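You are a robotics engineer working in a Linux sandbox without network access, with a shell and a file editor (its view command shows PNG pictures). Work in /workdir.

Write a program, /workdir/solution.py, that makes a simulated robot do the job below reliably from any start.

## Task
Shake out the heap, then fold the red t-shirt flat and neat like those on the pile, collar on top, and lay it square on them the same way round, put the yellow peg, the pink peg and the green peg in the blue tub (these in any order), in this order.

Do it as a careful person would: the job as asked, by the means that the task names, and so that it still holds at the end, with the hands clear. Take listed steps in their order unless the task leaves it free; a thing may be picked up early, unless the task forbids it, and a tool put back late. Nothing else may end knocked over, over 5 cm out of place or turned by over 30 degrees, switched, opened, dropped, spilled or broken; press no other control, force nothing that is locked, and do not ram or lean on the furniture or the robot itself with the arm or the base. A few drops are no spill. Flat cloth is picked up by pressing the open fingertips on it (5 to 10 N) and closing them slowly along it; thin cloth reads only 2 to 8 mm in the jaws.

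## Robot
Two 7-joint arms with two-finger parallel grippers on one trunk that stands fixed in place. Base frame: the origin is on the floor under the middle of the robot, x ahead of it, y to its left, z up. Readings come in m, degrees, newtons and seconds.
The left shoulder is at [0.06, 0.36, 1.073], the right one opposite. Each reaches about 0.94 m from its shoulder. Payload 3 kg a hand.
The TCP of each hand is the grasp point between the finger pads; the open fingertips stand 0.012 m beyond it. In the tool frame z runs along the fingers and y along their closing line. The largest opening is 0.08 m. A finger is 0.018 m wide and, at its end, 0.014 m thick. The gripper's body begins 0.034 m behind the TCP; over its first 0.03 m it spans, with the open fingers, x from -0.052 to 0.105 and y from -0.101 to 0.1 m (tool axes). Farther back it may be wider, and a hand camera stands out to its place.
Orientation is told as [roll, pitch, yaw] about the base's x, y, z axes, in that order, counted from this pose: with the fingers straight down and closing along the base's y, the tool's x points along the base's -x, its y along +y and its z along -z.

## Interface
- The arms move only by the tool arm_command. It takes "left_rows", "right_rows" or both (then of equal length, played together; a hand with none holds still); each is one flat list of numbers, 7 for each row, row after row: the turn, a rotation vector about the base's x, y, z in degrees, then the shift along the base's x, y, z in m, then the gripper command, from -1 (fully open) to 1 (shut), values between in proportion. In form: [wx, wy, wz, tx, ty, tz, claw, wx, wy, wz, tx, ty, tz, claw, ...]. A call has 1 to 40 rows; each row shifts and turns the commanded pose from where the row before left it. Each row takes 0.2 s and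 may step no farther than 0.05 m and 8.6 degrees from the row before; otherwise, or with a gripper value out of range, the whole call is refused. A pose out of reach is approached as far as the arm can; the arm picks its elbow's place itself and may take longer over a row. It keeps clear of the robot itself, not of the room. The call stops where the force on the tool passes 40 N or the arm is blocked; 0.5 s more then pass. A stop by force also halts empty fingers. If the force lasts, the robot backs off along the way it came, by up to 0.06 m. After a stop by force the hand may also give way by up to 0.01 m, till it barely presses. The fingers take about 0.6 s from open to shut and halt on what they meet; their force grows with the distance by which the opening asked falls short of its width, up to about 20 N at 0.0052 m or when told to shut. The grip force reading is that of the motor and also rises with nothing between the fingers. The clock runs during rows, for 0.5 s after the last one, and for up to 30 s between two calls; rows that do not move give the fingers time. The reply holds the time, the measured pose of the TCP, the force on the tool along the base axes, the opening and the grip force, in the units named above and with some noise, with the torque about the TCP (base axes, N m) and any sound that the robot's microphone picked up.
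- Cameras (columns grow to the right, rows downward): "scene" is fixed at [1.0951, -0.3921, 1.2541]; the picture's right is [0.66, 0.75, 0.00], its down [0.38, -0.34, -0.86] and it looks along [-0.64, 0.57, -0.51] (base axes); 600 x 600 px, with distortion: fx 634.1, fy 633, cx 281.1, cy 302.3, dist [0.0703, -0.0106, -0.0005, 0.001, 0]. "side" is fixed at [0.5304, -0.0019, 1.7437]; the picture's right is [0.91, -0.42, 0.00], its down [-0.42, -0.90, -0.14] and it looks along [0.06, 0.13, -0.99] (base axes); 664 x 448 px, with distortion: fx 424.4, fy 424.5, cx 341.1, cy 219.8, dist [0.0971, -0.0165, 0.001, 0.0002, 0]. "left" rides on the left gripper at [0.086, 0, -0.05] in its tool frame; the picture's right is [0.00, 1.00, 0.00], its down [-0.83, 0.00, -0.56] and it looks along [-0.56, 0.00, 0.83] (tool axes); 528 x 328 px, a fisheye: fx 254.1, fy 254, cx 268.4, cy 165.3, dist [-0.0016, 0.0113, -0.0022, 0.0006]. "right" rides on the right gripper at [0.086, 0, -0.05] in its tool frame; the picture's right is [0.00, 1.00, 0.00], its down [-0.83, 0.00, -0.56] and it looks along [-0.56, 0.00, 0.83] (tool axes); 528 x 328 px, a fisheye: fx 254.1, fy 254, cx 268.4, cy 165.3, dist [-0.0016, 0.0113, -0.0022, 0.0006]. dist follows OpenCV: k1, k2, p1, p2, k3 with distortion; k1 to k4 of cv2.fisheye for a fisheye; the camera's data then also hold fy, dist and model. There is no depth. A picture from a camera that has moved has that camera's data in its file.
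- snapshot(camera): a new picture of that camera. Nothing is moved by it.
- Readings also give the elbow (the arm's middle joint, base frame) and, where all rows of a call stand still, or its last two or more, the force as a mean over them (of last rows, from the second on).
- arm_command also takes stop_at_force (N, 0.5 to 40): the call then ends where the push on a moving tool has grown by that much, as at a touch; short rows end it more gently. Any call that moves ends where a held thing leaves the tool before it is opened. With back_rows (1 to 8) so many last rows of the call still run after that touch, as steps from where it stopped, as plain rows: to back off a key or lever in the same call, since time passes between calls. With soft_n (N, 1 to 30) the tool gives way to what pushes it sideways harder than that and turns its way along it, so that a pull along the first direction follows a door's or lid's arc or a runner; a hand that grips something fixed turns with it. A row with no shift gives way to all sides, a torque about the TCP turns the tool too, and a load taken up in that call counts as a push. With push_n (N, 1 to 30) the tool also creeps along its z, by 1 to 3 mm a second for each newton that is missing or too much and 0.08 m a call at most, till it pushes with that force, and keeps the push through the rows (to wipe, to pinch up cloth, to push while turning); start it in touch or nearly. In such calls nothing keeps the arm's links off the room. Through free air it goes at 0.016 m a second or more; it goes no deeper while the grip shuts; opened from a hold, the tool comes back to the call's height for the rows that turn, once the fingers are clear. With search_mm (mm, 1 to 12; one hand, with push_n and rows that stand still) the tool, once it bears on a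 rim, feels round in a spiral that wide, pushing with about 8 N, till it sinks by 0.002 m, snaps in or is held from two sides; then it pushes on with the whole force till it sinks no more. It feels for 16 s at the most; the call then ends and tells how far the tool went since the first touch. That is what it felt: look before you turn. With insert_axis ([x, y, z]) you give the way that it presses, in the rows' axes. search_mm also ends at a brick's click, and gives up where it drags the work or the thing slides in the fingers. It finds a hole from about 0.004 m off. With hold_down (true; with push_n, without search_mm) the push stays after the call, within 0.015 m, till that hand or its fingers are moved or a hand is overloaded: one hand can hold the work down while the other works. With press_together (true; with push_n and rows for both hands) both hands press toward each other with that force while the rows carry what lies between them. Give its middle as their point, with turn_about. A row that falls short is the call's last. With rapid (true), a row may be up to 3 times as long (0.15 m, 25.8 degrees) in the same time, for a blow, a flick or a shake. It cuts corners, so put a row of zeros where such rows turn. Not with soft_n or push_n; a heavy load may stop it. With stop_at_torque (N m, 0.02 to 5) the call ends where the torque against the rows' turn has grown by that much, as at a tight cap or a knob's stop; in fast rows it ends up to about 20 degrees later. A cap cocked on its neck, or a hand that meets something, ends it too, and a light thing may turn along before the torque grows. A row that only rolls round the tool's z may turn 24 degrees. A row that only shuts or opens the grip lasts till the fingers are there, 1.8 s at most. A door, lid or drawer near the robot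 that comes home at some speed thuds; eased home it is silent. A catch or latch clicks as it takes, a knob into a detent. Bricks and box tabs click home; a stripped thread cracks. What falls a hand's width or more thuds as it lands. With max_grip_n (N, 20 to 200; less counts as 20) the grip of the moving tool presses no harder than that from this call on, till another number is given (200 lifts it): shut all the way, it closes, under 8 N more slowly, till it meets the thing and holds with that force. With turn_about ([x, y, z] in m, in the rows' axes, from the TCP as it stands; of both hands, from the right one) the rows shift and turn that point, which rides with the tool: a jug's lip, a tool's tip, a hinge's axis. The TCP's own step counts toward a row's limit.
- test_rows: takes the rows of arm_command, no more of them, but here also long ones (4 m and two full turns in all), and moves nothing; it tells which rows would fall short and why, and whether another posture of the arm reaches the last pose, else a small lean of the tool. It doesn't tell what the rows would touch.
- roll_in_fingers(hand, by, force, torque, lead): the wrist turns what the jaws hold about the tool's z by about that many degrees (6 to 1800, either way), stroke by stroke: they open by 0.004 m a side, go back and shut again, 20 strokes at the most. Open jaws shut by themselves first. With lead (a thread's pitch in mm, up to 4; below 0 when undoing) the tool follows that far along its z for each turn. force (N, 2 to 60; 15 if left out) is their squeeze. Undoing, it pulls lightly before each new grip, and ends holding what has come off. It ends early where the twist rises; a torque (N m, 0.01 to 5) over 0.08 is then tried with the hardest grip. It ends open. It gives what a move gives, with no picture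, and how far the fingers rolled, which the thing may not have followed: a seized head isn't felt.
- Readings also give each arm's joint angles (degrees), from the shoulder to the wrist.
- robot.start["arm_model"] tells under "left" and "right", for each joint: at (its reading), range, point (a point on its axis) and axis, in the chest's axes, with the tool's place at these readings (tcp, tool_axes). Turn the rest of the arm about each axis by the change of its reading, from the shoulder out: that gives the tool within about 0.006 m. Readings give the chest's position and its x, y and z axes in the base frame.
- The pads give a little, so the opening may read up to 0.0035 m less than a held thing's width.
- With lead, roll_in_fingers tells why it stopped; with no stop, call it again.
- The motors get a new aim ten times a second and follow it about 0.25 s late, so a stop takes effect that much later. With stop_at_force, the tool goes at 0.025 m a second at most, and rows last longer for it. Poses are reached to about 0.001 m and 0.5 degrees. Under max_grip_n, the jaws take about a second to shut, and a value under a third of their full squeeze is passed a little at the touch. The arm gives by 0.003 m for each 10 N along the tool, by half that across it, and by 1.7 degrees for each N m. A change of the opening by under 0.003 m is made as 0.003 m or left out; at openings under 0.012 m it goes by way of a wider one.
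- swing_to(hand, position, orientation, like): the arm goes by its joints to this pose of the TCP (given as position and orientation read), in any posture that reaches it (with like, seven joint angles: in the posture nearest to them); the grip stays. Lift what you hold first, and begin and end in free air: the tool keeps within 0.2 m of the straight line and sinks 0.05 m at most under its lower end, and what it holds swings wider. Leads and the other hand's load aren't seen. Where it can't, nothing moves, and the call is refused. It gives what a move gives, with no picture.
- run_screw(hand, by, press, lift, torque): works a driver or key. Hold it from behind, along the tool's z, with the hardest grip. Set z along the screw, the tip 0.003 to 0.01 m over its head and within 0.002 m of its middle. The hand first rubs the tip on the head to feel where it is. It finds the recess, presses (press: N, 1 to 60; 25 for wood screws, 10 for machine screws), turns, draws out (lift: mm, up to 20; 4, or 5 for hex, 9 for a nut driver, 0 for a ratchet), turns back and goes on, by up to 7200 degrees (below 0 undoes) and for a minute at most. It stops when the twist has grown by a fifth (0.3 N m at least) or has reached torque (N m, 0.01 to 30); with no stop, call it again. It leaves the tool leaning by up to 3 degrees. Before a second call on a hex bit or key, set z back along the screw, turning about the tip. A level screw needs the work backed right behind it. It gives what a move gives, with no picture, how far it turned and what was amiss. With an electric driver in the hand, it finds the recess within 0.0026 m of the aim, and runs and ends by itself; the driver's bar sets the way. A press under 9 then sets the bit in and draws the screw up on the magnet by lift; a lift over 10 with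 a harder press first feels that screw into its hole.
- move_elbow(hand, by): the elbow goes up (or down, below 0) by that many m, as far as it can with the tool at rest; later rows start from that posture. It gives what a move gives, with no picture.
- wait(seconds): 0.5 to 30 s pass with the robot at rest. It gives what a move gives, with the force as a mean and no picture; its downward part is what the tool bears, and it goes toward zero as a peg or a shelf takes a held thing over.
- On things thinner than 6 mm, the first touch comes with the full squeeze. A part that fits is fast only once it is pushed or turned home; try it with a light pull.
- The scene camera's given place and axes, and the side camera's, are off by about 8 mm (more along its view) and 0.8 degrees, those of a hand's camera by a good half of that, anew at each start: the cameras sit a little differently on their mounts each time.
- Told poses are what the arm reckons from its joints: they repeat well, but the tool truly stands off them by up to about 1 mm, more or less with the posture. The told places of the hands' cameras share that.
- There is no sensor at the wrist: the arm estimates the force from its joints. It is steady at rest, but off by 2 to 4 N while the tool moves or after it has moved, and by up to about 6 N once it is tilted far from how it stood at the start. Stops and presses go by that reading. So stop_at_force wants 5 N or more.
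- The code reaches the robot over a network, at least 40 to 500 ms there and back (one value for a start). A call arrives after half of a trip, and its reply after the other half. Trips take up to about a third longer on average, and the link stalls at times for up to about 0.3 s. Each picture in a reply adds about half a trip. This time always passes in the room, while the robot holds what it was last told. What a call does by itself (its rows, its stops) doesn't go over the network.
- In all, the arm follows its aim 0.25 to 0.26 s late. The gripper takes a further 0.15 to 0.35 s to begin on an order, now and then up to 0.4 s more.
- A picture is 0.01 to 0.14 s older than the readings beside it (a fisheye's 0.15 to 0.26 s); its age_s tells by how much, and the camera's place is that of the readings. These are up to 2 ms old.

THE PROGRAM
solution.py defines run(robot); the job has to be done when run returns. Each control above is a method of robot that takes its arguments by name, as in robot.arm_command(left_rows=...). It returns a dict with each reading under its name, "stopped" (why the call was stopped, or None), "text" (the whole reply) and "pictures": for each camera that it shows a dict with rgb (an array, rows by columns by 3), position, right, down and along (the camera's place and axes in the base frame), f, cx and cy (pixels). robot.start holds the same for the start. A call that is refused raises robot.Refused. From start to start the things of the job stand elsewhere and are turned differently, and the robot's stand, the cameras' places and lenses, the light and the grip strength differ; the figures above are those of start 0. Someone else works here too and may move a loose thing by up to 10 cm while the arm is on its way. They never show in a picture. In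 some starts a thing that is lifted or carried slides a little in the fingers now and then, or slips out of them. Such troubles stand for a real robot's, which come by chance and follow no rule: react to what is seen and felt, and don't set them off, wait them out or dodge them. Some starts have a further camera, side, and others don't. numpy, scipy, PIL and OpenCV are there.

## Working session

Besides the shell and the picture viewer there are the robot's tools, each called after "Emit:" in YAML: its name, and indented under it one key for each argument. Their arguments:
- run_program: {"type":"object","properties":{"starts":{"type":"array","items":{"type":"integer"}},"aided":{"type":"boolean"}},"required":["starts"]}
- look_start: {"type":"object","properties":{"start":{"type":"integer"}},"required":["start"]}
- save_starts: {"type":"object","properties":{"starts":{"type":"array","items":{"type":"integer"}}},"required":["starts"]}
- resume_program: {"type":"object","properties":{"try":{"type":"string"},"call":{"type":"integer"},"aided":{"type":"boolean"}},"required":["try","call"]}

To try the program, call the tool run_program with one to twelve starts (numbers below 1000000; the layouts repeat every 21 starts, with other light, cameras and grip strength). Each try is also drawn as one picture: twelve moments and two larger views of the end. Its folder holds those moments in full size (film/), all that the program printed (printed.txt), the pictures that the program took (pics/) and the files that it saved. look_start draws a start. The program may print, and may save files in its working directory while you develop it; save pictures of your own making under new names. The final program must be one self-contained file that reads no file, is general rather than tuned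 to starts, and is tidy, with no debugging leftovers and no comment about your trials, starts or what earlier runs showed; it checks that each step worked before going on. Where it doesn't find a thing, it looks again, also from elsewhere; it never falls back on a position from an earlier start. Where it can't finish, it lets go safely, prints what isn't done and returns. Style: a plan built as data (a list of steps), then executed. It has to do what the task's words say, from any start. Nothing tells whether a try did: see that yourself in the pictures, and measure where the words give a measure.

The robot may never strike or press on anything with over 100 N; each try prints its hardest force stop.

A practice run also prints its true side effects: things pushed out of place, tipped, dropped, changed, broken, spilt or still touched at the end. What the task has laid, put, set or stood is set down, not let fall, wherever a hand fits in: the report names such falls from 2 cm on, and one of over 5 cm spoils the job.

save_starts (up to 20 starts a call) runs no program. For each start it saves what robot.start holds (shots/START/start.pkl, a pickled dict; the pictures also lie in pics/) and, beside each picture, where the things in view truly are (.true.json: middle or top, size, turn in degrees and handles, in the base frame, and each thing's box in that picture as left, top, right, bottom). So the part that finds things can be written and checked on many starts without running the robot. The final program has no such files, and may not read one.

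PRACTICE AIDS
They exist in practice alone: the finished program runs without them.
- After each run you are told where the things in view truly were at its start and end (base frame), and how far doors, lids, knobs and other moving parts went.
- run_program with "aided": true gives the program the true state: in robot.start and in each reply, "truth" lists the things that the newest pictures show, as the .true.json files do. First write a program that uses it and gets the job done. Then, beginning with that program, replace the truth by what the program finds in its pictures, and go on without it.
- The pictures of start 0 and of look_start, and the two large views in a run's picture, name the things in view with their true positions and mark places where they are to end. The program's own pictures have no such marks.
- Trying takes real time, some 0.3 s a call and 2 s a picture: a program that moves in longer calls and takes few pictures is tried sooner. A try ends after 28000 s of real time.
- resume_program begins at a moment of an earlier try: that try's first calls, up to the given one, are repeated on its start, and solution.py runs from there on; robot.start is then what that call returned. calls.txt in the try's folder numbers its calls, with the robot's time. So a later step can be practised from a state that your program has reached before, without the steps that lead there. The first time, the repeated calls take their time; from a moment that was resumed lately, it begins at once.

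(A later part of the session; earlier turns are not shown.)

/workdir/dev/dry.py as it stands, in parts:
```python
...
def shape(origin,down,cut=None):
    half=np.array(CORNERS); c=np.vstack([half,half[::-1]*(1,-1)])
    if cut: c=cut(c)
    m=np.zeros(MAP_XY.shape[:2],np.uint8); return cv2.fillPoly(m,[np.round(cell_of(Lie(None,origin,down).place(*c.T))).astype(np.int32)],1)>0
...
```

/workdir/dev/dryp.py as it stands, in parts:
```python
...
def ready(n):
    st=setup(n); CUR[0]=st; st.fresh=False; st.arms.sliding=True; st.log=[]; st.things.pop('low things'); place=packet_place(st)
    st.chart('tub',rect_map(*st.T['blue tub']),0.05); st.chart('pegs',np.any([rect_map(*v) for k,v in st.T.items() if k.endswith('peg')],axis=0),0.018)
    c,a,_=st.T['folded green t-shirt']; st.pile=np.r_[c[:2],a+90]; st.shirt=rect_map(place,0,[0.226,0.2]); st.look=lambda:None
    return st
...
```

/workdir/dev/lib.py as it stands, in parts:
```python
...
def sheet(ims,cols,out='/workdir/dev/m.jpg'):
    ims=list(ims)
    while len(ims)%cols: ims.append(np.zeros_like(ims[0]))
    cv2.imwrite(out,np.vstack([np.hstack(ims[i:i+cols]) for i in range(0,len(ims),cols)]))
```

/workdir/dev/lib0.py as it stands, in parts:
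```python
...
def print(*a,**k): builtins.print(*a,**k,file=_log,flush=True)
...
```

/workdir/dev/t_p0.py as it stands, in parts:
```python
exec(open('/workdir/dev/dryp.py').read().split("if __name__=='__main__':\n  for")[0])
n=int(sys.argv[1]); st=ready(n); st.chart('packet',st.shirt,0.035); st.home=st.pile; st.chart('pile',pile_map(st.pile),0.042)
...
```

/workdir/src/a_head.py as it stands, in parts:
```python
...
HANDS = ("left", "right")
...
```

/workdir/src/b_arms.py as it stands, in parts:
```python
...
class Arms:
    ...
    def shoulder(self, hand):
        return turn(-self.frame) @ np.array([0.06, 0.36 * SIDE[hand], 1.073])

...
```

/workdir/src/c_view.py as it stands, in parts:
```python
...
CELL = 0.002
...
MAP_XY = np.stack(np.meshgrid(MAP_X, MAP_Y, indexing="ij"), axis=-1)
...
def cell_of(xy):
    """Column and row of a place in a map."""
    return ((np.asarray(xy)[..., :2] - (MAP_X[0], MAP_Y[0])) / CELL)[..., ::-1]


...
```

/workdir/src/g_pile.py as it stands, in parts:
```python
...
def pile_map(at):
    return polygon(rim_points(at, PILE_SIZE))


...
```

```bash
cd /workdir && cat src/f_cloth.py
```

```text
# -------------------------------------------------------------- holding cloth

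LEAST_CLOTH = 0.001              # the jaws read more than this while they hold cloth
CLAMP_SPAN = 0.095               # between the hands when both pinch the same fold


def holds_cloth(station, hand):
    return station.arms.gap[hand] == 0 and station.arms.opening(hand) > LEAST_CLOTH


def check_holds(station, hands):
    for hand in hands:
        if not holds_cloth(station, hand):
            raise Trouble(f"the {hand} hand has no cloth")


def pinch(station, poses, gap, push=7):
    """Press the open fingertips on the cloth and close them along it."""
    arms = station.arms
    arms.move({h: [shifted(p, dz=0.12), shifted(p, dz=0.03), shifted(p, dz=0.012)] for h, p in poses.items()},
              speed=(0.24, 0.2, 0.06), gaps=dict.fromkeys(poses, gap))
    arms.move(poses, speed=0.012, stop_at_force=6)
    if arms.jaws(dict.fromkeys(poses, 0.0), wait_rows=4, push_n=push):
        arms.jaws(dict.fromkeys(poses, 0.0))
    check_holds(station, poses)


def pinch_ends(station, grasps, gap, push=7):
    """Pinch at each hand's pose; the heading beside it is that in which the cloth runs from there."""
    pinch(station, {h: p for h, (p, _) in grasps.items()}, gap, push)
    station.holds.update({h: p[3] + wrap(-inward - 90 * SIDE[h]) for h, (p, inward) in grasps.items()})


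def cloth_grasps(station, hand, xy, axis, gap, slack):
    """Costs and poses, best first, that pinch across the axis with both fingertips on the bare table's cloth."""
    return [(cost, p) for cost, p in station.grasp_poses(hand, xy, station.top + TIP, axis, slack, 8)
            if station.free(xy + np.outer((-1, 1), towards(p[3] + 90)) * gap / 2).all()]


def take(station, hand, score, gap=0.06, inward=None):
    """Pinch the shirt at the end that scores highest of those that the hand can get at."""
    usable = largest(station.shirt & station.free(MAP_XY))
    ends = outline(usable) if usable.any() else []
    while len(ends):
        end = ends[score(ends).argmax()]
        into = heading(middle(usable & (np.linalg.norm(MAP_XY - end, axis=2) < 0.05)) - end)
        runs = into if inward is None else inward
        for _, p in cloth_grasps(station, hand, end + 0.022 * towards(into), runs, gap, 90):
            if station.leaves_room(hand, p):
                note('TAKE', hand, p, runs, end)  #dev
                return pinch_ends(station, {hand: (p, runs)}, gap)
        ends = ends[np.linalg.norm(ends - end, axis=1) > 0.02]
    raise Trouble(f"the {hand} hand can't get at the shirt")


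def nearness(place):
    return lambda ends: -np.linalg.norm(ends - place, axis=1)


def release(station, hands):
    arms = station.arms
    arms.jaws({h: max(arms.gap[h], 0.04) for h in hands})
    arms.move({h: shifted(arms.pose(h), dz=0.1 * (arms.pose(h)[2] < station.top + 0.25)) for h in hands}, speed=0.15)


def holding(station, hand, xy, height, facing=0.0):
    """The pose in which a hand holds its end of the cloth over this place, clear of what stands there."""
    arms = station.arms
    yaw = arms.yaw_within_range(hand, xy, station.holds[hand] + facing)
    height = max(height, sample(station.heights, [xy])[0] + 0.03)
    for rise, tilt in itertools.product((0.0, 0.015, 0.03, 0.06), (0, 10, 20, 30)):
        p = arms.leaning(hand, xy, station.top + height + rise, yaw,
                         least=np.clip(50 * (height - 0.2), 0, 25), besides=-tilt * towards(yaw))
        if station.clears(p):
            break
    return p


def abreast(station, centre, width, height, facing=0.0):
    """Both hands with the cloth between them, on a line at right angles to the heading facing."""
    return {h: holding(station, h, centre + towards(facing + 90 * SIDE[h]) * width / 2, height, facing) for h in HANDS}


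def astride(station, centre, facing, height, roll=0.0, most_lean=70.0):
    """Both hands close together on one fold, splayed so that the arms have room; None if they can't be."""
    arms, options = station.arms, {h: [] for h in HANDS}
    for hand, splay in itertools.product(HANDS, range(4, 27, 2)):
        outward = towards(facing + 90 * SIDE[hand])
        p = arms.leaning(hand, centre + outward * CLAMP_SPAN / 2, station.top + height, facing - 90 * SIDE[hand],
                         least=roll, besides=-outward * splay, out=facing)
        lean = p[4:] @ towards(facing)
        if lean < most_lean + 0.1 and arms.reaches(hand, p) and station.clears(p):
            options[hand].append(((splay - 16) ** 2 / 20 + lean / 2, p))
    best, least = None, np.inf
    for (cost, left), (more, right) in sorted(itertools.product(*options.values()), key=lambda o: o[0][0] + o[1][0]):
        if cost + more < least:
            room = arms.room_between({"left": left, "right": right})
            if room > -0.003 and cost + more + 300 * max(0.008 - room, 0) < least:
                best, least = {"left": left, "right": right}, cost + more + 300 * max(0.008 - room, 0)
    return best


def carry(station, pairs, speed):
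    """Move both hands, which hold the cloth, through these pairs of poses."""
    if None in pairs:
        raise Trouble("the hands can't go there together")
    station.arms.move({h: [pair[h] for pair in pairs] for h in HANDS}, speed=speed)
    check_holds(station, HANDS)


def hang(station, drop, slack):
    """Lift the cloth, which then hangs down by drop, draw it taut and shake it; returns the hands' distance."""
    arms, centre, height = station.arms, np.array([station.edge + 0.12, station.mid]), drop + 0.13
    width = max(np.linalg.norm(arms.pose("left")[:3] - arms.pose("right")[:3]) - 0.02, 0.26)
    carry(station, [{h: shifted(arms.pose(h), dz=0.08) for h in HANDS}, abreast(station, centre, width, height)], 0.2)
    arms.move({h: shifted(arms.pose(h), dy=SIDE[h] * (0.62 - width) / 2) for h in HANDS}, speed=0.025, stop_at_force=5)
    width = arms.pose("left")[1] - arms.pose("right")[1] - slack
    carry(station, [abreast(station, centre, width, height)], 0.1)
    arms.shake(HANDS, strokes=2, depth=0.085)
    note('HANG', width, _spy[0].own())  #dev
    return width


def let_go(station):
    """Lay down whatever the hands hold, and lift them clear."""
    arms = station.arms
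    holders = [h for h in HANDS if holds_cloth(station, h)]
    for hand in set(HANDS) - set(holders):
        with contextlib.suppress(Trouble):
            release(station, [hand])
            arms.move({hand: station.aside(hand)})
    if holders:
        way = (station.edge + 0.15, station.mid, station.top + 0.11) - np.mean([arms.pose(h)[:3] for h in holders], axis=0)
        with contextlib.suppress(Trouble):
            if way[2] < 0:
                arms.move({h: [shifted(arms.pose(h), *way[:2]), shifted(arms.pose(h), *way)] for h in holders}, speed=0.15)
        release(station, holders)


# ------------------------------------------------------ shaking out, spreading

SLANT = -8                       # the hands' line is turned so far as they lay the shirt across
DIAGONAL = 38                    # between the shirt's middle line and that from a cuff to the hem's other corner


def print_on(station, level=0.01):
    """The map of the print on the shirt's chest, as far as it shows."""
    return common_part(station.views, station.top + level, lambda view: view.colour("yellow")) & grown(station.shirt, 0.02)


def trail(station, hand):
    """Shake the shirt from one hand and draw it out over the table; the other hand takes its far end."""
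    arms, other = station.arms, OTHER[hand]

    def over(x, y, height):
        return holding(station, hand, (station.edge + x, station.mid + SIDE[hand] * y), height)

    arms.move({hand: [shifted(arms.pose(hand), dz=0.12), over(0.14, -0.1, 0.62)], other: [station.aside(other)] * 2})
    check_holds(station, [hand])
    arms.shake([hand])
    arms.move({hand: [over(0.14, -0.13, 0.52), over(0.12, 0.2, 0.18), over(0.11, 0.27, 0.16)]}, speed=0.2)
    check_holds(station, [hand])
    station.look([other])
    take(station, other, lambda ends: -SIDE[hand] * ends[:, 1])


def put_down(station, hand):
    low = holding(station, hand, (station.edge + 0.12, station.mid + SIDE[hand] * 0.17), 0.06)
    if station.leaves_room(hand, low):
        station.arms.move({hand: low})
    release(station, [hand])


def lay_across(station, free):
    """Lay the shirt down from the two ends held; the hand named lets go and looks."""
    width = hang(station, 0.33, slack=0.03)
    y = station.mid - np.clip(np.ptp(station.lane) / 2 - 0.055 - (width - 0.06) / 2, -0.05, 0.0)
    carry(station, [abreast(station, np.array([station.edge + x, y + aside]), width - less, height, SLANT) for x, aside, height, less in
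                    ((0.02, 0.02, 0.32, 0.0), (0.08, 0.02, 0.24, 0.0), (0.28, 0.0, 0.12, 0.02), (0.31, 0.0, 0.08, 0.06))], 0.16)
    release(station, [free])
    station.look([free])


def open_hem(station):
    """The lie of the hem's right corner, if the shirt lies open from its cuffs and the left hand has one; or None."""
    if area(station.shirt) < 0.08 or not holds_cloth(station, "left"):
        return None
    lie = Lie.of(station.shirt, 180 + SLANT, 32)
    return lie.part("hem", -1) and lie.part("hem", 1)


def free_shoulder(station):
    """The lie of the near shoulder, if the shirt lies open from a cuff on the left to the hem on the right; or None."""
    if area(station.shirt) < 0.06:
        return None
    lie = Lie.of(station.shirt, SLANT - DIAGONAL, 20)
    return lie.part("sleeve", -1) and lie.part("shoulder", -1, least=0.84)


def shake_out(station):
    """Hang the shirt from one far end after another, till it hangs open from a cuff and the hem's other corner."""
    clear_lane(station)
    centre, free = middle(station.shirt), "right"
    station.arms.move({"left": station.aside("left")})
    take(station, "right", lambda ends: -nearness(centre)(ends) - 2 * np.maximum(ends[:, 0] - station.edge - 0.26, 0))
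    trail(station, "right")
    put_down(station, "right")
    trail(station, "left")
    for _ in range(7):
        lay_across(station, free)
        if free_shoulder(station):
            return
        hem = open_hem(station)
        if hem:
            take(station, "right", nearness(hem.place(LENGTH + 0.03, HALF_WIDTH + 0.03)), 0.04, hem.down + 180 + DIAGONAL)
        else:
            release(station, [OTHER[free]])
            station.arms.move({"right": station.aside("right")})
            take(station, "left", lambda ends: -ends[:, 0])
            trail(station, "left")
        free = "left" if hem else "right"
    raise Trouble("the shirt does not hang open")


def lay_flat(station, start, end):
    """Hang the shirt from one side, collar left, and lay it down as the hands go from start to end behind the edge."""
    width = hang(station, 0.39, slack=0.012)
    onward = np.sign(end - start)
    room = signed_distance(station.heights > 0)

    def roominess(y):
        lie = Lie(None, (station.edge + end - onward * 0.12, y), -90)
        collar, hem = sample(room, lie.place((0.035, LENGTH - 0.018), (-onward * STRIP_WIDTH / 2,) * 2))
        return min(collar, hem - 0.015, sample(room, lie.place(*PATTERN.T)).min() + 0.04, 0.055) + 0.05 * y

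    y = max(station.mid + np.arange(0.15, 0.3, 0.005), key=roominess) - (LENGTH - 0.016) + width / 2
    note('LAY', y, width, station.lane)  #dev
    way = [(start, 0.45), *np.linspace((start, 0.38), (end - onward * 0.05, 0.08), 3), (end, 0.03)]
    carry(station, [abreast(station, np.array([station.edge + x, y]), width, height) for x, height in way], 0.16)
    release(station, HANDS)
    station.look()


def lay_by_side(station, side, shoulder):
    """With a corner of the hem in the right hand, take the shoulder of that side too, and lay the shirt chest up."""
    towards_robot = (area(print_on(station)) > 0.0002) == (side < 0)
    poses = [p for _, p in cloth_grasps(station, "left", shoulder.place(0.058, 0.136 * side), shoulder.down, 0.04, 90)
             if station.leaves_room("left", p)]
    if not poses:
        raise Trouble("the left hand can't get at the shoulder")
    note('TAKE shoulder', poses[0], towards_robot)  #dev
    pinch_ends(station, {"left": (poses[0], shoulder.down)}, 0.04)
    lay_flat(station, *((0.39, 0.05) if towards_robot else (0.005, 0.345)))


def spread(station):
    """Change from the cuff to the shoulder that is on the same side as the hem's corner."""
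    shoulder = free_shoulder(station)
    if not holds_cloth(station, "right"):
        take(station, "right", nearness(shoulder.place(LENGTH + 0.05, -HALF_WIDTH - 0.05)), 0.04, shoulder.down + 180 - DIAGONAL / 2)
        station.arms.move({"right": holding(station, "right", station.arms.pose("right")[:2], 0.06)}, speed=0.12)
    release(station, ["left"])
    lay_by_side(station, -1, shoulder)


def smooth_sides(station):
    """Side, lie of the shoulder and of the hem (or None) for each smooth sleeve, if the collar is to the left."""
    if area(station.shirt) < 0.06:
        return []
    lie = Lie.of(station.shirt, -90, 28)
    sleeves = {side: lie.part("sleeve", side) for side in (1, -1)}
    return [(side, lie.part("shoulder", side) or sleeve, lie.part("hem", side))
            for side, sleeve in sleeves.items() if sleeve and abs(sleeve.down + 90) < 35]


def face_up(station):
    """Hang the shirt from the shoulder and the hem of a smooth side, till it lies ready to fold."""
    for _ in range(3):
        sides = smooth_sides(station)
        if not sides or fold_line(station):
            return
        side, shoulder, hem = max(sides, key=lambda s: s[2] is not None)
        take(station, "right", nearness((hem or shoulder).place(LENGTH + 0.1, (HALF_WIDTH + 0.1) * side)), 0.04, shoulder.down + 180)
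        lay_by_side(station, side, shoulder)


# ------------------------------------------------------------------- folding

PRINT_DOWN = 0.15                # the print's middle, under the collar
STRIP_WIDTH, STRIP_SKEW = 0.174, 25.0
STRIP_TAPER = 0.014              # it is made narrower at the collar, where it widens again as it hangs
STRIP_SIZE = np.array([0.435, STRIP_WIDTH + 0.004])
TOP_HALF = 0.234                 # from the collar to the fold across the chest
# The hands' way as they lay a packet down: how far beyond its middle, and how high.
PACKET_WAY = ((0.125, 0.27), (0.125, 0.23), (0.015, 0.131), (-0.02, 0.091), (-0.05, 0.06), (-0.065, 0.045), (-0.08, 0.03))


def fold_line(station):
    """A side and the hands' grasps at the ends of its fold line, if it lies smooth with the chest up; or None."""
    chest = print_on(station)
    for side, shoulder, hem in smooth_sides(station) if area(chest) > 0.0012 else ():
        out, grasps = STRIP_WIDTH / 2 * side, {}
        note('FLAT', side, area(chest), middle(chest) - shoulder.place(PRINT_DOWN, 0.0), hem and hem.place(LENGTH, out) - shoulder.place(LENGTH, out))  #dev
        if (hem is None or np.linalg.norm(hem.place(LENGTH, out) - shoulder.place(LENGTH, out)) > 0.06
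                or np.linalg.norm(middle(chest) - shoulder.place(PRINT_DOWN, 0.0)) > 0.028):
            continue
        for hand, lie, down, across, way_in in (("left", shoulder, 0.015, out - side * STRIP_TAPER / 2, 1), ("right", hem, LENGTH, out, -1)):
            inward = lie.down + 90 - 90 * way_in
            options = [(cost + 80 * depth, p) for depth in (0.018, 0.028, 0.04)
                       for cost, p in cloth_grasps(station, hand, lie.place(down + way_in * depth, across), inward, 0.045, 15)]
            if options:
                grasps[hand] = min(options, key=lambda option: option[0])[1], inward
        if len(grasps) == 2:
            return side, grasps
    return None


def strip_place(station):
    """The middle of a skewed strip that lies clear of things, and that both hands can pinch across."""
    room = signed_distance(station.heights > 0)
    places = [np.array([station.edge + x, station.mid + y, 90 - STRIP_SKEW]) for x in (0.17, 0.185) for y in np.arange(-0.05, 0.051, 0.01)]
    for at in sorted(places, key=lambda at: 0.05 * np.hypot(at[0] - station.edge, at[1] - station.mid)
                     - min(sample(room, rim_points(at, STRIP_SIZE)).min(), 0.012)):
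        if astride(station, at[:2] + (0.008, 0.0), at[2], TIP + 0.006, most_lean=0):
            return at[:2]
    raise Trouble("there is no place for the folded shirt")


def fold_sides(station):
    """Lift the shirt along one fold line, so that this side falls under, and lay it down over the other."""
    side, grasps = fold_line(station)
    centre, facing = strip_place(station), -STRIP_SKEW
    note('FOLD', side, grasps, centre)  #dev
    pinch_ends(station, grasps, 0.045, push=9)
    width = hang(station, 0.34, slack=0.012)
    onward = towards(facing) * side
    crease, rest = centre - onward * (STRIP_WIDTH / 2 + 0.002), STRIP_WIDTH - 0.007
    way = ((0.18, 0.42), (0.16, 0.34), (0.0, rest + 0.015), (-0.03, rest + 0.01), (0.01, rest - 0.005),
           (rest / 2 - 0.01, rest / 2 + 0.02), (rest - 0.03, 0.045), (rest - 0.01, 0.03))
    pairs = [abreast(station, crease + onward * d, width, height, facing) for d, height in way]
    for pair, (d, height) in zip(pairs, way):
        pair["left"][:3] -= STRIP_TAPER * np.append(onward * (np.clip(d / rest, 0, 1) - 0.5), min(height / rest, 1))
    carry(station, pairs, [0.2] + [0.12] * 7)
    release(station, HANDS)
    station.look()


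def folded_shape(station, level, collar_at_print):
    """Middle, heading of the collar and size of the shirt, if it fills a rectangle with the print in its middle line."""
    shirt, chest = shirt_map(station.views, station.top + level), print_on(station, level)
    if area(chest) < 0.0015 or area(shirt) < 0.02:
        return None
    centre, angle, size = rectangle(shirt, heading(middle(chest) - middle(shirt)) + 180 * (not collar_at_print))
    off_line = (middle(chest) - centre) @ towards(angle + 90)
    note('SHAPE', centre, angle, size, 'fill', area(shirt) / size.prod(), 'print', (middle(chest) - centre) @ towards(angle), off_line, area(chest))  #dev
    return (centre, angle, size) if area(shirt) / size.prod() > 0.85 and abs(off_line) < 0.02 else None


def strip_shape(station):
    shape = folded_shape(station, 0.01, True)
    return shape if shape and (np.abs(shape[2] - STRIP_SIZE) < (0.035, 0.022)).all() else None


def packet_shape(station, level=0.0):
    shape = folded_shape(station, level + 0.018, False)
    return shape if shape and (np.abs(shape[2] - PILE_SIZE) < 0.025).all() else None


def packet_way(station, centre, facing, level=0.0):
    """The pairs of poses that lay a packet down with its middle here and its collar to the heading facing."""
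    return [astride(station, centre + d * towards(facing), facing, level + height) for d, height in PACKET_WAY]


def lift_packet(station, fold, facing, level, gap, roll, goal):
    """Pinch the shirt with both hands across this place, lift it so that it hangs doubled, and bring it to a goal."""
    arms = station.arms
    poses = astride(station, fold, facing, level + TIP + 0.006, roll, most_lean=roll + 2.5)
    if poses is None:
        raise Trouble("both hands can't get at the fold")
    note('ASTRIDE', poses, arms.room_between(poses))  #dev
    arms.move({h: shifted(p, *(0.03 * towards(facing + 90 * SIDE[h]) - (0.04, 0.0)), 0.2) for h, p in poses.items()},
              gaps=dict.fromkeys(HANDS, gap))
    pinch(station, poses, gap, push=11)
    clear = np.array([max(fold[0], station.edge + 0.16), fold[1]])
    turning = [astride(station, clear + (goal[0] - clear) * k ** 2, facing + (goal[1] - facing) * min(1.5 * k, 1), goal[2])
               for k in (0.0, 0.22, 0.44, 0.67)]
    carry(station, [{h: shifted(p, dz=0.1) for h, p in poses.items()}, *turning], 0.12)
    shot(station, 'hang')  #dev


def lay_packet(station, way):
    carry(station, way, [0.12] + [0.1] * (len(way) - 1))
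    release(station, HANDS)


def fold_in_half(station):
    """Lift the strip across its middle, and lay it down at the near right with the collar half on top."""
    centre, collar, size = strip_shape(station)
    first = max(min(station.lane[1] - 0.125, 0.11) - 0.235, station.lane[0] + 0.115)
    for y in np.arange(first, station.mid + 0.01, 0.01):
        place = np.array([station.edge + 0.138, y])
        way = packet_way(station, place, 0.0)
        if None not in way:
            break
    else:
        raise Trouble("there is no room to lay it down")
    note('PACKET PLACE', place)  #dev
    lift_packet(station, centre + towards(collar) * (size[0] / 2 - TOP_HALF), collar, 0.0, 0.07, 0.0, (place + (0.1, 0.0), 0.0, 0.295))
    lay_packet(station, way)
    station.look()
```

```bash
cd /workdir && cat dev/devlog.py dev/dryp.py dev/tp.sh dev/few.py mk.sh dev/sub.py dev/lib.py
```

```text
import time, pickle, traceback
_log=open('log.txt','w'); _t0=time.time(); _n=[0]; _spy=[None]
np.set_printoptions(precision=3,suppress=True,linewidth=200)
def note(*a): print(*a,file=_log,flush=True)
def truth(name,st):
    t=_spy[0].truth.get(name)
    if t is None: return None
    return 'truly', turn(-st.arms.frame)@t['centre'], t.get('yaw',0)-st.arms.frame
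class Spy:
    def __init__(s,r): s.r=r; s.start=r.start; s.Refused=r.Refused; s.n=0; s.truth={t['name']:t for t in r.start.get('truth',[])}; s.t=r.start['time_s']; _spy[0]=s
    def __getattr__(s,name):
        def f(**k):
            r=getattr(s.r,name)(**k); s.n+=1
            s.truth.update({t['name']:t for t in r.get('truth',[])})
            if 'left_position' in r:
                s.t=r['time_s']
                o={a:b for a,b in k.items() if 'rows' not in a}
                note(f"  #{s.n} t={r['time_s']} w={time.time()-_t0:.0f} {o or ''}",*[f"{h[0].upper()}{np.array(r[h+'_position'])}{np.array(r[h+'_orientation']).round().astype(int)}F{np.array(r[h+'_force'])} {r[h+'_finger_gap']*1000:.1f}mm {r[h+'_grip_force']}N E{np.array(r[h+'_elbow']).round(2)} J{np.array(r[h+'_joint angles']).round().astype(int)}" for h in HANDS if h+'_rows' in k or name!='arm_command'],(r['stopped'] or '')[:120], r['text'].split('time_s')[0][:240].strip() if not r['stopped'] else '')
            return r
        return f
    def own(s):
        t=s.truth.get('small red t-shirt')
        return None if t is None else np.array(t['own_corners']+[t['neck']])
def shot(st,tag):
    _n[0]+=1; v=st.robot.snapshot(camera='scene')['pictures']['scene']; cv2.imwrite(f'v{_n[0]:02d}_{tag}.jpg',v['rgb'][...,::-1])
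def dump(tag,st,mask=None):
    _n[0]+=1; name=f'v{_n[0]:02d}_{tag}'; views=st.views; z=st.top+0.006; own=_spy[0].own()
    if own is not None: own=own@turn(st.arms.frame)
    note('DUMP',name,'call',_spy[0].n,'' if mask is None else f'area {area(mask):.4f}')
    pickle.dump(dict(views=[v.picture for v in views],clear=[np.packbits(v.clear) for v in views],z=z,frame=st.arms.frame,own=own,truth=_spy[0].truth,edge=st.edge,lane=st.lane),open(name+'.pkl','wb'))
    acc=np.zeros((*MAP_XY.shape[:2],3)); W=np.zeros(MAP_XY.shape[:2])+1e-9
    for v in views:
        rgb,c=v.from_above(z,v.picture['rgb'],v.clear); w=c/(np.linalg.norm(MAP_XY-v.position[:2],axis=2)**2+0.05)**6
        acc+=rgb*w[...,None]; W+=w
    im=np.ascontiguousarray((acc/W[...,None]).astype(np.uint8)[...,::-1])
    if mask is not None and mask.any(): cv2.polylines(im,[cell_of(outline(mask)).astype(np.int32)],True,(255,255,255),1)
    cv2.drawContours(im,cv2.findContours((st.heights>0).astype(np.uint8),cv2.RETR_LIST,cv2.CHAIN_APPROX_NONE)[0],-1,(0,200,255),1)
    if own is not None and mask is not None:
        for p in own: cv2.circle(im,tuple(int(x) for x in cell_of(np.array(p))),4,(255,255,0),1)
    cv2.imwrite(name+'.jpg',im[50:400,190:720][::-1,::-1])
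exec(open('/workdir/dev/dry.py').read().split("if __name__")[0])
rng=np.random.default_rng(int(os.environ.get('SEED',1)))
def find_pile(st,near):
    if st.fresh:
        st.pile=st.pile+np.r_[rng.normal(0,0.004,2),rng.normal(0,1.5)]; st.fresh=False
    st.log.append(f'({st.pile[0]:.3f},{st.pile[1]:.3f},{st.pile[2]:.0f})')
    st.chart('pile',pile_map(st.pile),STACK_HEIGHT if st.under_shirt is not None else PILE_HEIGHT); return st.pile
def note(*a):
    if a[0]=='SERIES': CUR[0].log.append(f'cost {a[2][0]:.3f}')
    if a[0]=='DRAG': CUR[0].log.append(f'drag {a[2]:.3f}'); CUR[0].fresh=True
    if a[0]=='SLIDE': CUR[0].log.append(a[1][0]+str(a[2])); CUR[0].fresh=True
CUR=[None]
def packet_place(st):
    first = max(min(st.lane[1] - 0.125, 0.11) - 0.235, st.lane[0] + 0.115)
    for y in np.arange(first,st.mid+0.01,0.01):
        place=np.array([st.edge+0.138,y])
        if None not in packet_way(st,place,0.0): return place
def ready(n):
    st=setup(n); CUR[0]=st; st.fresh=False; st.arms.sliding=True; st.log=[]; st.things.pop('low things'); place=packet_place(st)
    st.chart('tub',rect_map(*st.T['blue tub']),0.05); st.chart('pegs',np.any([rect_map(*v) for k,v in st.T.items() if k.endswith('peg')],axis=0),0.018)
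    c,a,_=st.T['folded green t-shirt']; st.pile=np.r_[c[:2],a+90]; st.shirt=rect_map(place,0,[0.226,0.2]); st.look=lambda:None
    return st
if __name__=='__main__':
  for n in map(int,sys.argv[1:]):
    st=ready(n); t0=time.time(); home=st.pile
    try:
        fetch_pile(st); st.log.append('|')
        st.under_shirt=np.zeros(3); return_pile(st); r='ok'
    except Trouble as e: r='TROUBLE '+str(e)
    print(n,home.round(2),*st.log,'off',(st.pile-home).round(3),r,'%.0fs'%(time.time()-t0),flush=True)
cd /workdir; (python3 dev/dryp.py 0 1 2 3 4 5 6 7 8 10 > /tmp/a.txt 2>&1 &  python3 dev/dryp.py 11 12 13 14 15 17 18 19 20 > /tmp/b.txt 2>&1; wait); cat /tmp/a.txt /tmp/b.txt | cut -c1-330
MOST_SETBACKS=2
#!/bin/bash
# mk.sh [extra dev files]  -> dev build;  mk.sh final -> tidy build
cd /workdir
if [ "$1" = final ]; then cat src/*.py | grep -v '#dev$' > solution.py; else cat src/*.py dev/devlog.py "$@" > solution.py; fi
python3 -m py_compile solution.py
def sub(f,a,b,n=1):
    f='/workdir/src/'+f if not f.startswith('/') else f
    s=open(f).read(); assert s.count(a)>=1,(f,a); open(f,'w').write(s.replace(a,b) if n==0 else s.replace(a,b,n))
def cut(f,a,b,new):
    """replace from the start of a up to (not including) b"""
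    f='/workdir/src/'+f; s=open(f).read(); i=s.index(a); k=len(s) if b is None else s.index(b,i+1); open(f,'w').write(s[:i]+new+s[k:])
import pickle,glob,re,os,time
for _f in sorted(glob.glob('/workdir/src/[a-y]_*.py')): exec(compile(open(_f).read(),_f,'exec'))
np.set_printoptions(precision=3,suppress=True,linewidth=200)
def note(*a): pass
def dump(*a): pass
def truth(*a): pass
def shot(*a): pass
def load(f,frame=0):
    d=pickle.load(open(f,'rb')); vs=[]
    for p,c in zip(d['views'],d['clear']):
        v=View(p,d.get('frame',frame)); v.clear=np.unpackbits(c)[:v.clear.size].reshape(v.clear.shape)>0; vs.append(v)
    return vs,d['z']
class NoRobot:
    start={h+'_finger_gap':0.08 for h in HANDS}
def station_of(f):
    d=pickle.load(open(f,'rb')); st=Station(NoRobot()); st.views,z=load(f); st.top=z-0.006; st.edge=d.get('edge') or 0.512; st.lane=d.get('lane'); st.arms.frame=d.get('frame',0); st.truth=d.get('truth'); st.own=d.get('own')
    return st
def top(views,z):
    acc=np.zeros((*MAP_XY.shape[:2],3)); W=np.zeros(MAP_XY.shape[:2])+1e-9
    for v in views:
        rgb,c=v.from_above(z,v.picture['rgb'],v.clear); w=c/(np.linalg.norm(MAP_XY-v.position[:2],axis=2)**2+0.05)**6
        acc+=rgb*w[...,None]; W+=w
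    return np.ascontiguousarray((acc/W[...,None]).astype(np.uint8)[...,::-1])
def sheet(ims,cols,out='/workdir/dev/m.jpg'):
    ims=list(ims)
    while len(ims)%cols: ims.append(np.zeros_like(ims[0]))
    cv2.imwrite(out,np.vstack([np.hstack(ims[i:i+cols]) for i in range(0,len(ims),cols)]))
```

```bash
cd /workdir && time bash dev/tp.sh; cat dev/dry.py
```

```text
0 [0.89 0.19 5.75] (0.893,0.190,6) cost 0.184 drag 0.018 (0.758,0.010,-4) | (0.758,0.010,-4) l0 (0.816,0.009,-4) r90 (0.856,0.159,-21) l90 (0.869,0.188,-22) off [ -0.024  -0.002 -28.186] TROUBLE the pile is not back in its place 10s
1 [0.85 0.23 3.75] (0.850,0.226,4) cost 0.059 drag 0.009 (0.767,0.056,-17) | (0.767,0.056,-17) l0 (0.799,0.046,-18) r90 (0.829,0.150,-16) l90 (0.849,0.232,-13) off [ -0.001   0.005 -16.987] ok 12s
2 [  0.87   0.24 -18.  ] (0.873,0.237,-18) cost 0.021 drag 0.006 (0.738,-0.007,-21) | (0.738,-0.007,-21) r90 (0.828,0.156,-31) l90 (0.881,0.232,-26) off [ 0.008 -0.005 -7.698] ok 12s
3 [ 0.89  0.27 -5.  ] (0.889,0.269,-5) cost 0.037 drag 0.000 (0.753,0.061,-22) | (0.753,0.061,-22) l0 (0.798,0.035,-22) r90 (0.845,0.147,-22) l90 (0.891,0.266,-19) off [  0.002  -0.003 -14.472] ok 11s
4 [ 0.87  0.27 10.  ] (0.871,0.268,10) cost 0.081 drag 0.000 (0.775,0.071,-22) | (0.775,0.071,-22) l90 (0.850,0.281,-9) off [ -0.021   0.013 -19.072] ok 11s
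5 [ 0.89  0.38 -3.  ] (0.891,0.378,-3) cost 0.119 drag 0.056 (0.784,0.101,-24) | (0.784,0.101,-24) l90 (0.894,0.374,-13) off [  0.003  -0.004 -10.092] ok 12s
6 [0.88 0.25 1.25] (0.883,0.253,1) cost 0.072 drag 0.005 (0.767,0.015,-8) | (0.767,0.015,-8) l0 (0.798,0.012,-9) r90 (0.824,0.139,-18) l90 (0.846,0.202,-22) l90 (0.866,0.264,-15) off [ -0.017   0.011 -16.725] ok 17s
7 [ 0.87  0.34 21.25] (0.873,0.342,21) cost 0.130 drag 0.000 (0.772,0.085,-16) | (0.772,0.085,-16) l0 (0.800,0.077,-18) r90 (0.827,0.163,-15) l90 (0.850,0.246,-15) l90 (0.872,0.328,-13) off [ -0.     -0.014 -34.109] TROUBLE the pile is not back in its place 17s
8 [  0.86   0.31 -16.  ] (0.863,0.312,-16) cost 0.014 drag 0.003 (0.780,0.079,-19) | (0.780,0.079,-19) l90 (0.860,0.294,-19) l90 (0.865,0.316,-20) off [ 0.002  0.004 -3.674] ok 15s
10 [0.88 0.33 3.  ] (0.881,0.332,3) cost 0.058 drag 0.010 (0.730,0.113,-15) | (0.730,0.113,-15) l0 (0.812,0.089,-14) r90 (0.828,0.152,-14) l90 (0.834,0.164,-18) l90 (0.888,0.331,-15) off [  0.007  -0.001 -17.763] ok 13s
11 [ 0.85  0.21 -6.75] (0.847,0.214,-7) cost 0.031 drag 0.001 (0.728,0.032,-18) | (0.728,0.032,-18) l0 (0.781,0.017,-18) r90 (0.828,0.167,-18) l90 (0.846,0.215,-17) off [ -0.001   0.001 -10.523] ok 16s
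12 [0.84 0.22 6.5 ] (0.841,0.222,6) cost 0.059 drag 0.008 (0.770,0.034,-11) | (0.770,0.034,-11) r90 (0.812,0.165,-16) l90 (0.823,0.227,-10) off [ -0.018   0.005 -16.021] ok 11s
13 [0.89 0.38 6.  ] (0.894,0.379,6) cost 0.068 drag 0.000 (0.688,0.103,-2) | (0.688,0.103,-2) l0 (0.797,0.091,-2) l0 (0.816,0.091,-2) r90 (0.834,0.160,-11) off [ -0.06   -0.219 -17.187] TROUBLE no hand can push the pile on 11s
14 [  0.89   0.25 -13.  ] (0.893,0.249,-13) cost 0.035 drag 0.015 (0.744,0.026,-13) | (0.744,0.026,-13) l0 (0.800,0.006,-13) r90 (0.850,0.145,-24) l90 (0.894,0.245,-23) off [ 0.001 -0.004 -9.678] ok 10s
15 [ 0.89  0.32 -4.  ] (0.892,0.321,-4) cost 0.079 drag 0.046 (0.729,0.147,-10) | (0.729,0.147,-10) off [-0.163 -0.174 -6.08 ] TROUBLE no hand can push the pile on 8s
17 [  0.86   0.34 -11.  ] (0.858,0.335,-11) cost 0.015 drag 0.009 (0.785,0.089,-19) | (0.785,0.089,-19) l90 (0.855,0.338,-12) off [-0.003  0.003 -1.347] ok 11s
18 [ 0.89  0.28 -7.  ] (0.887,0.281,-7) cost 0.382 drag 0.068 (0.776,0.018,-1) | (0.776,0.018,-1) l0 (0.818,0.012,-1) r90 (0.841,0.154,-17) l90 (0.844,0.176,-20) l90 (0.862,0.224,-23) l90 (0.887,0.289,-22) off [  0.      0.008 -15.422] ok 13s
19 [0.87 0.38 3.25] (0.872,0.378,3) cost 0.033 drag 0.001 (0.723,0.108,-15) | (0.723,0.108,-15) l0 (0.811,0.084,-17) r90 (0.825,0.131,-15) r90 (0.832,0.144,-17) l90 (0.894,0.376,-13) off [  0.021  -0.002 -15.875] ok 13s
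20 [ 0.85  0.23 -0.5 ] (0.853,0.231,-0) cost 0.042 drag 0.004 (0.742,0.017,-12) | (0.742,0.017,-12) l0 (0.797,0.007,-12) r90 (0.815,0.120,-13) r90 (0.827,0.167,-20) l90 (0.851,0.230,-15) off [ -0.002  -0.001 -14.663] ok 20s
"""kinematic dry run of the cloth and pile steps on the charted layouts, with made-up shirt shapes"""
exec(open('/workdir/dev/lib.py').read())
import sys
VERB=os.environ.get('V','').split(',')
def note(*a):
    if a[0].strip() in VERB: print('      ',*a)
class _S:
    truth={}
    def own(s): return None
_spy=[_S()]
def rect_map(c,a,s): return polygon(rim_points(np.r_[c[:2],a],np.array(s[:2])))
def chart_of(n): return pickle.load(open(sorted(glob.glob(f'/workdir/runs/03[2-3]_start{n}/chart.pkl'))[-1],'rb'))
class Kin(Arms):
    def pose(s,h): return s.at[h].copy()
    def opening(s,h): return 0.004 if s.gap[h]==0 else s.gap[h]
    def jaws(s,gaps,**k): s.gap.update(gaps)
    def move(s,ways,speed=0.22,gaps=None,rest=0,**o):
        s.gap.update(gaps or {}); ways={h:[s.at[h],*np.atleast_2d(w)] for h,w in ways.items()}
        if o.get('stop_at_force')==5: ways={h:[w[0],shifted(w[0],dy=SIDE[h]*(s.span-(s.at['left'][1]-s.at['right'][1]))/2)] for h,w in ways.items()}
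        bad={}
        for i in range(len(next(iter(ways.values())))-1):
            for t in np.linspace(0,1,7)[1:]:
                for h,w in ways.items():
                    p=s.at[h]=w[i]+(w[i+1]-w[i])*t; sp=s.limb(h,p)[2]
                    if sp<-0.008: bad['reach '+h]=min(bad.get('reach '+h,(0,)),(round(sp,3),i,tuple(p.round(2))))
                    tw=-SIDE[h]*(p[3]-s.bearing(h,p))
                    if not -100<tw<190: bad['twist '+h]=(round(tw),i)
                    u=p[:3]+UNDERSIDE@tool_axes(p).T; u=np.vstack([u,[p[:3]+tool_axes(p)@(0,k*(s.gap[h]/2+0.007),TIP-0.003) for k in(-1,1)]])
                    c=(u[:,2]-s.st.top-sample(s.true,u)*1.0)[sample(s.true,u)>0.01]
                    if len(c) and c.min()<0 and not s.sliding: bad['hit '+h]=min(bad.get('hit '+h,(0,)),(round(c.min(),3),i,tuple(p.round(2))))
                r=s.room_between(s.at)
                if r<-0.006: bad['room']=min(bad.get('room',(0,)),(round(r,3),i,t))
        if bad:
            import traceback; print('    !',[f.name for f in traceback.extract_stack()[-4:-1]],str(bad).replace('np.float64',''))
        return False
def setup(n):
    d=chart_of(n); st=Station(NoRobot()); st.arms=a=Kin(NoRobot()); a.st=st; a.frame=d['frame']; a.span=0.5; a.sliding=False
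    st.edge,st.lane,st.top=d['edge'],d['lane'],d['top']; st.T={k:(turn(-a.frame)@t['centre'],t.get('yaw',0)-a.frame,t['size']) for k,t in d['truth'].items() if 'size' in t and 'centre' in t}
    s0=station_of(glob.glob(f'/workdir/runs/03[2-3]_start{n}/v02*.pkl')[0]); s0.shirt=shirt_map(s0.views,s0.top+0.006); s0.lane=middle(s0.shirt)[1]+np.array([-.3,.3]); s0.chart_sides(*s0.views)
    for k,v in s0.things.items(): st.chart(k,*v)
    st.heap=s0.shirt; st.lane=s0.lane
    a.true=np.max([rect_map(*st.T[k])*np.float32(h) for k,h in(('washing basket',.09),('blue tub',.05),('folded green t-shirt',.042)) if k in st.T],axis=0)
    a.at={h:st.lookout(h) for h in HANDS}
    def look(hands=HANDS): a.move({h:st.lookout(h) for h in hands},gaps=dict.fromkeys(hands,FULL_GAP))
    st.look=look
    return st
def shape(origin,down,cut=None):
    half=np.array(CORNERS); c=np.vstack([half,half[::-1]*(1,-1)])
    if cut: c=cut(c)
    m=np.zeros(MAP_XY.shape[:2],np.uint8); return cv2.fillPoly(m,[np.round(cell_of(Lie(None,origin,down).place(*c.T))).astype(np.int32)],1)>0
def print_on(st,level=0): return st.chest
def flat(st,x,y,down,up):
    st.shirt=shape((x,y),down); st.chest=(np.linalg.norm(MAP_XY-Lie(None,(x,y),down).place(.15,0),axis=2)<0.03)&up
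def attempt(f,*a):
    try: return f(*a)
    except Trouble as e: print('    TROUBLE',f.__name__,e)
def cloth(st,rng):
    a=st.arms; st.holds={'left':-90,'right':90}; a.gap={h:0.0 for h in HANDS}; a.at=abreast(st,np.array([st.edge+.14,st.mid]),0.4,0.1); a.span=0.5
    keep0=st.look; lay_across(st,'right')
    c=a.at['left'][:2]-0.205*towards(90+SLANT); o=c+towards(SLANT)*(0.42-0.275)+rng.normal(0,0.006,2)
    st.shirt=shape(o,180+SLANT,lambda c:np.maximum(c,(0.14,-9)))&(MAP_XY[...,0]>0.4); st.chest=st.shirt&False
    hem=open_hem(st)
    if hem: attempt(take,st,'right',nearness(hem.place(LENGTH + 0.03, HALF_WIDTH + 0.03)), 0.04, hem.down + 180 + DIAGONAL)
    else: print('    no hem')
    for free in ('left','right'):
        a.gap={h:0.0 for h in HANDS}; a.span=0.49; a.at=abreast(st,np.array([st.edge+.14,st.mid]),0.4,0.1) if free=='right' else a.at; lay_across(st,free)
        held=OTHER[free]; c=a.at[held][:2]-0.2*towards(90+SLANT)*SIDE[held]+0.01*towards(SLANT); down=SLANT-52.8+rng.normal(8,5)
        o=c-turn(down)[:2,:2]@(0.265,0.047)+rng.normal(0,0.006,2)
        st.shirt=shape(o,down)&((MAP_XY-c)@towards(SLANT)<0.01); st.chest=st.shirt&(rng.random()<0.5); a.span=0.36
        if free_shoulder(st): attempt(spread,st)
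        else: print('    no shoulder',down)
    for up,x,side in((False,0.15,1),(True,0.16,1),(True,0.235,-1)):
        y=a.lay[0]+0.404-a.lay[1]/2+rng.normal(0,0.008); flat(st,st.edge+x+rng.normal(0,0.01),y,-90+rng.normal(0,4),up)
        if side<0: st.shirt&=MAP_XY[...,0]<st.edge+x+0.16
        else: st.shirt&=MAP_XY[...,0]>st.edge+x-0.16
        a.at={h:st.lookout(h) for h in HANDS}
        if not up:
            a.span=0.36; keep=st.look
            def look(hands=HANDS): keep(hands); st.shirt=st.shirt&False
            st.look=look; attempt(face_up,st); st.look=keep
        elif fold_line(st) is None: print('    no fold line',side,y)
        else: a.span=0.38; attempt(fold_sides,st)
    try: c=strip_place(st)
    except Trouble: return
    globals()['strip_shape']=lambda st:(c+rng.normal(0,0.006,2),65+rng.normal(0,2),STRIP_SIZE); attempt(fold_in_half,st)
_note=note
def note(*a):
    if a[0]=='LAY': cur.arms.lay=a[1:3]
    if a[0]=='PACKET PLACE': cur.packet=a[1]
    _note(*a)
if __name__=='__main__':
  for n in map(int,sys.argv[1:]):
    cur=st=setup(n); print(n,'lane',st.lane,'edge %.3f top %.3f frame %.1f'%(st.edge,st.top,st.arms.frame)); cloth(st,np.random.default_rng(n))
real	2m18.901s
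user	4m13.988s
sys	0m1.380s
```

```bash
cd /workdir && cat > dev/t_lay.py <<'EOF'
exec(open('/workdir/dev/dryp.py').read().split("if __name__=='__main__':\n  for n in map(int,sys.argv[1:]):\n    st=ready")[0])
ims=[]
for n in map(int,sys.argv[1:]):
    st=ready(n); im=np.full((*MAP_XY.shape[:2],3),235,np.uint8)
    for k,col in(('basket',(150,180,200)),('tub',(200,100,30)),('pegs',(0,160,220))): im[st.things[k][0]]=col
    im[st.shirt]=(90,90,220); im[pile_map(st.pile)]=(80,170,80)
    for h in HANDS:
        for r in(0.8,0.9): cv2.circle(im,tuple(int(v) for v in cell_of(st.arms.shoulder(h))),int(r/CELL),(0,0,0) if h=='left' else (0,0,255),1)
    im=np.ascontiguousarray(im[90:370,260:730][::-1,::-1]); cv2.putText(im,f'{n} {st.pile.round(2)}',(5,18),0,0.55,(0,0,0),1); ims.append(im)
    print(n,st.pile.round(3),st.T['blue tub'][0][:2].round(3),round(st.T['blue tub'][1]))
sheet(ims,3)
EOF
python3 dev/t_lay.py 0 7 13 15 18 5 6 4 10 19 1 12
```

```text
0 [0.893 0.19  5.75 ] [0.64  0.195] -57
7 [ 0.873  0.342 21.25 ] [0.64  0.299] -94
13 [0.894 0.379 6.   ] [0.611 0.286] -83
15 [ 0.892  0.321 -4.   ] [0.621 0.331] -85
18 [ 0.887  0.281 -7.   ] [0.616 0.187] -75
5 [ 0.891  0.378 -3.   ] [0.624 0.276] -72
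6 [0.883 0.253 1.25 ] [0.609 0.201] -87
4 [ 0.871  0.268 10.   ] [0.62  0.277] -76
10 [0.881 0.332 3.   ] [0.642 0.324] -57
19 [0.872 0.378 3.25 ] [0.649 0.334] -97
1 [0.85  0.226 3.75 ] [0.633 0.256] -89
12 [0.841 0.222 6.5  ] [0.603 0.234] -86
```

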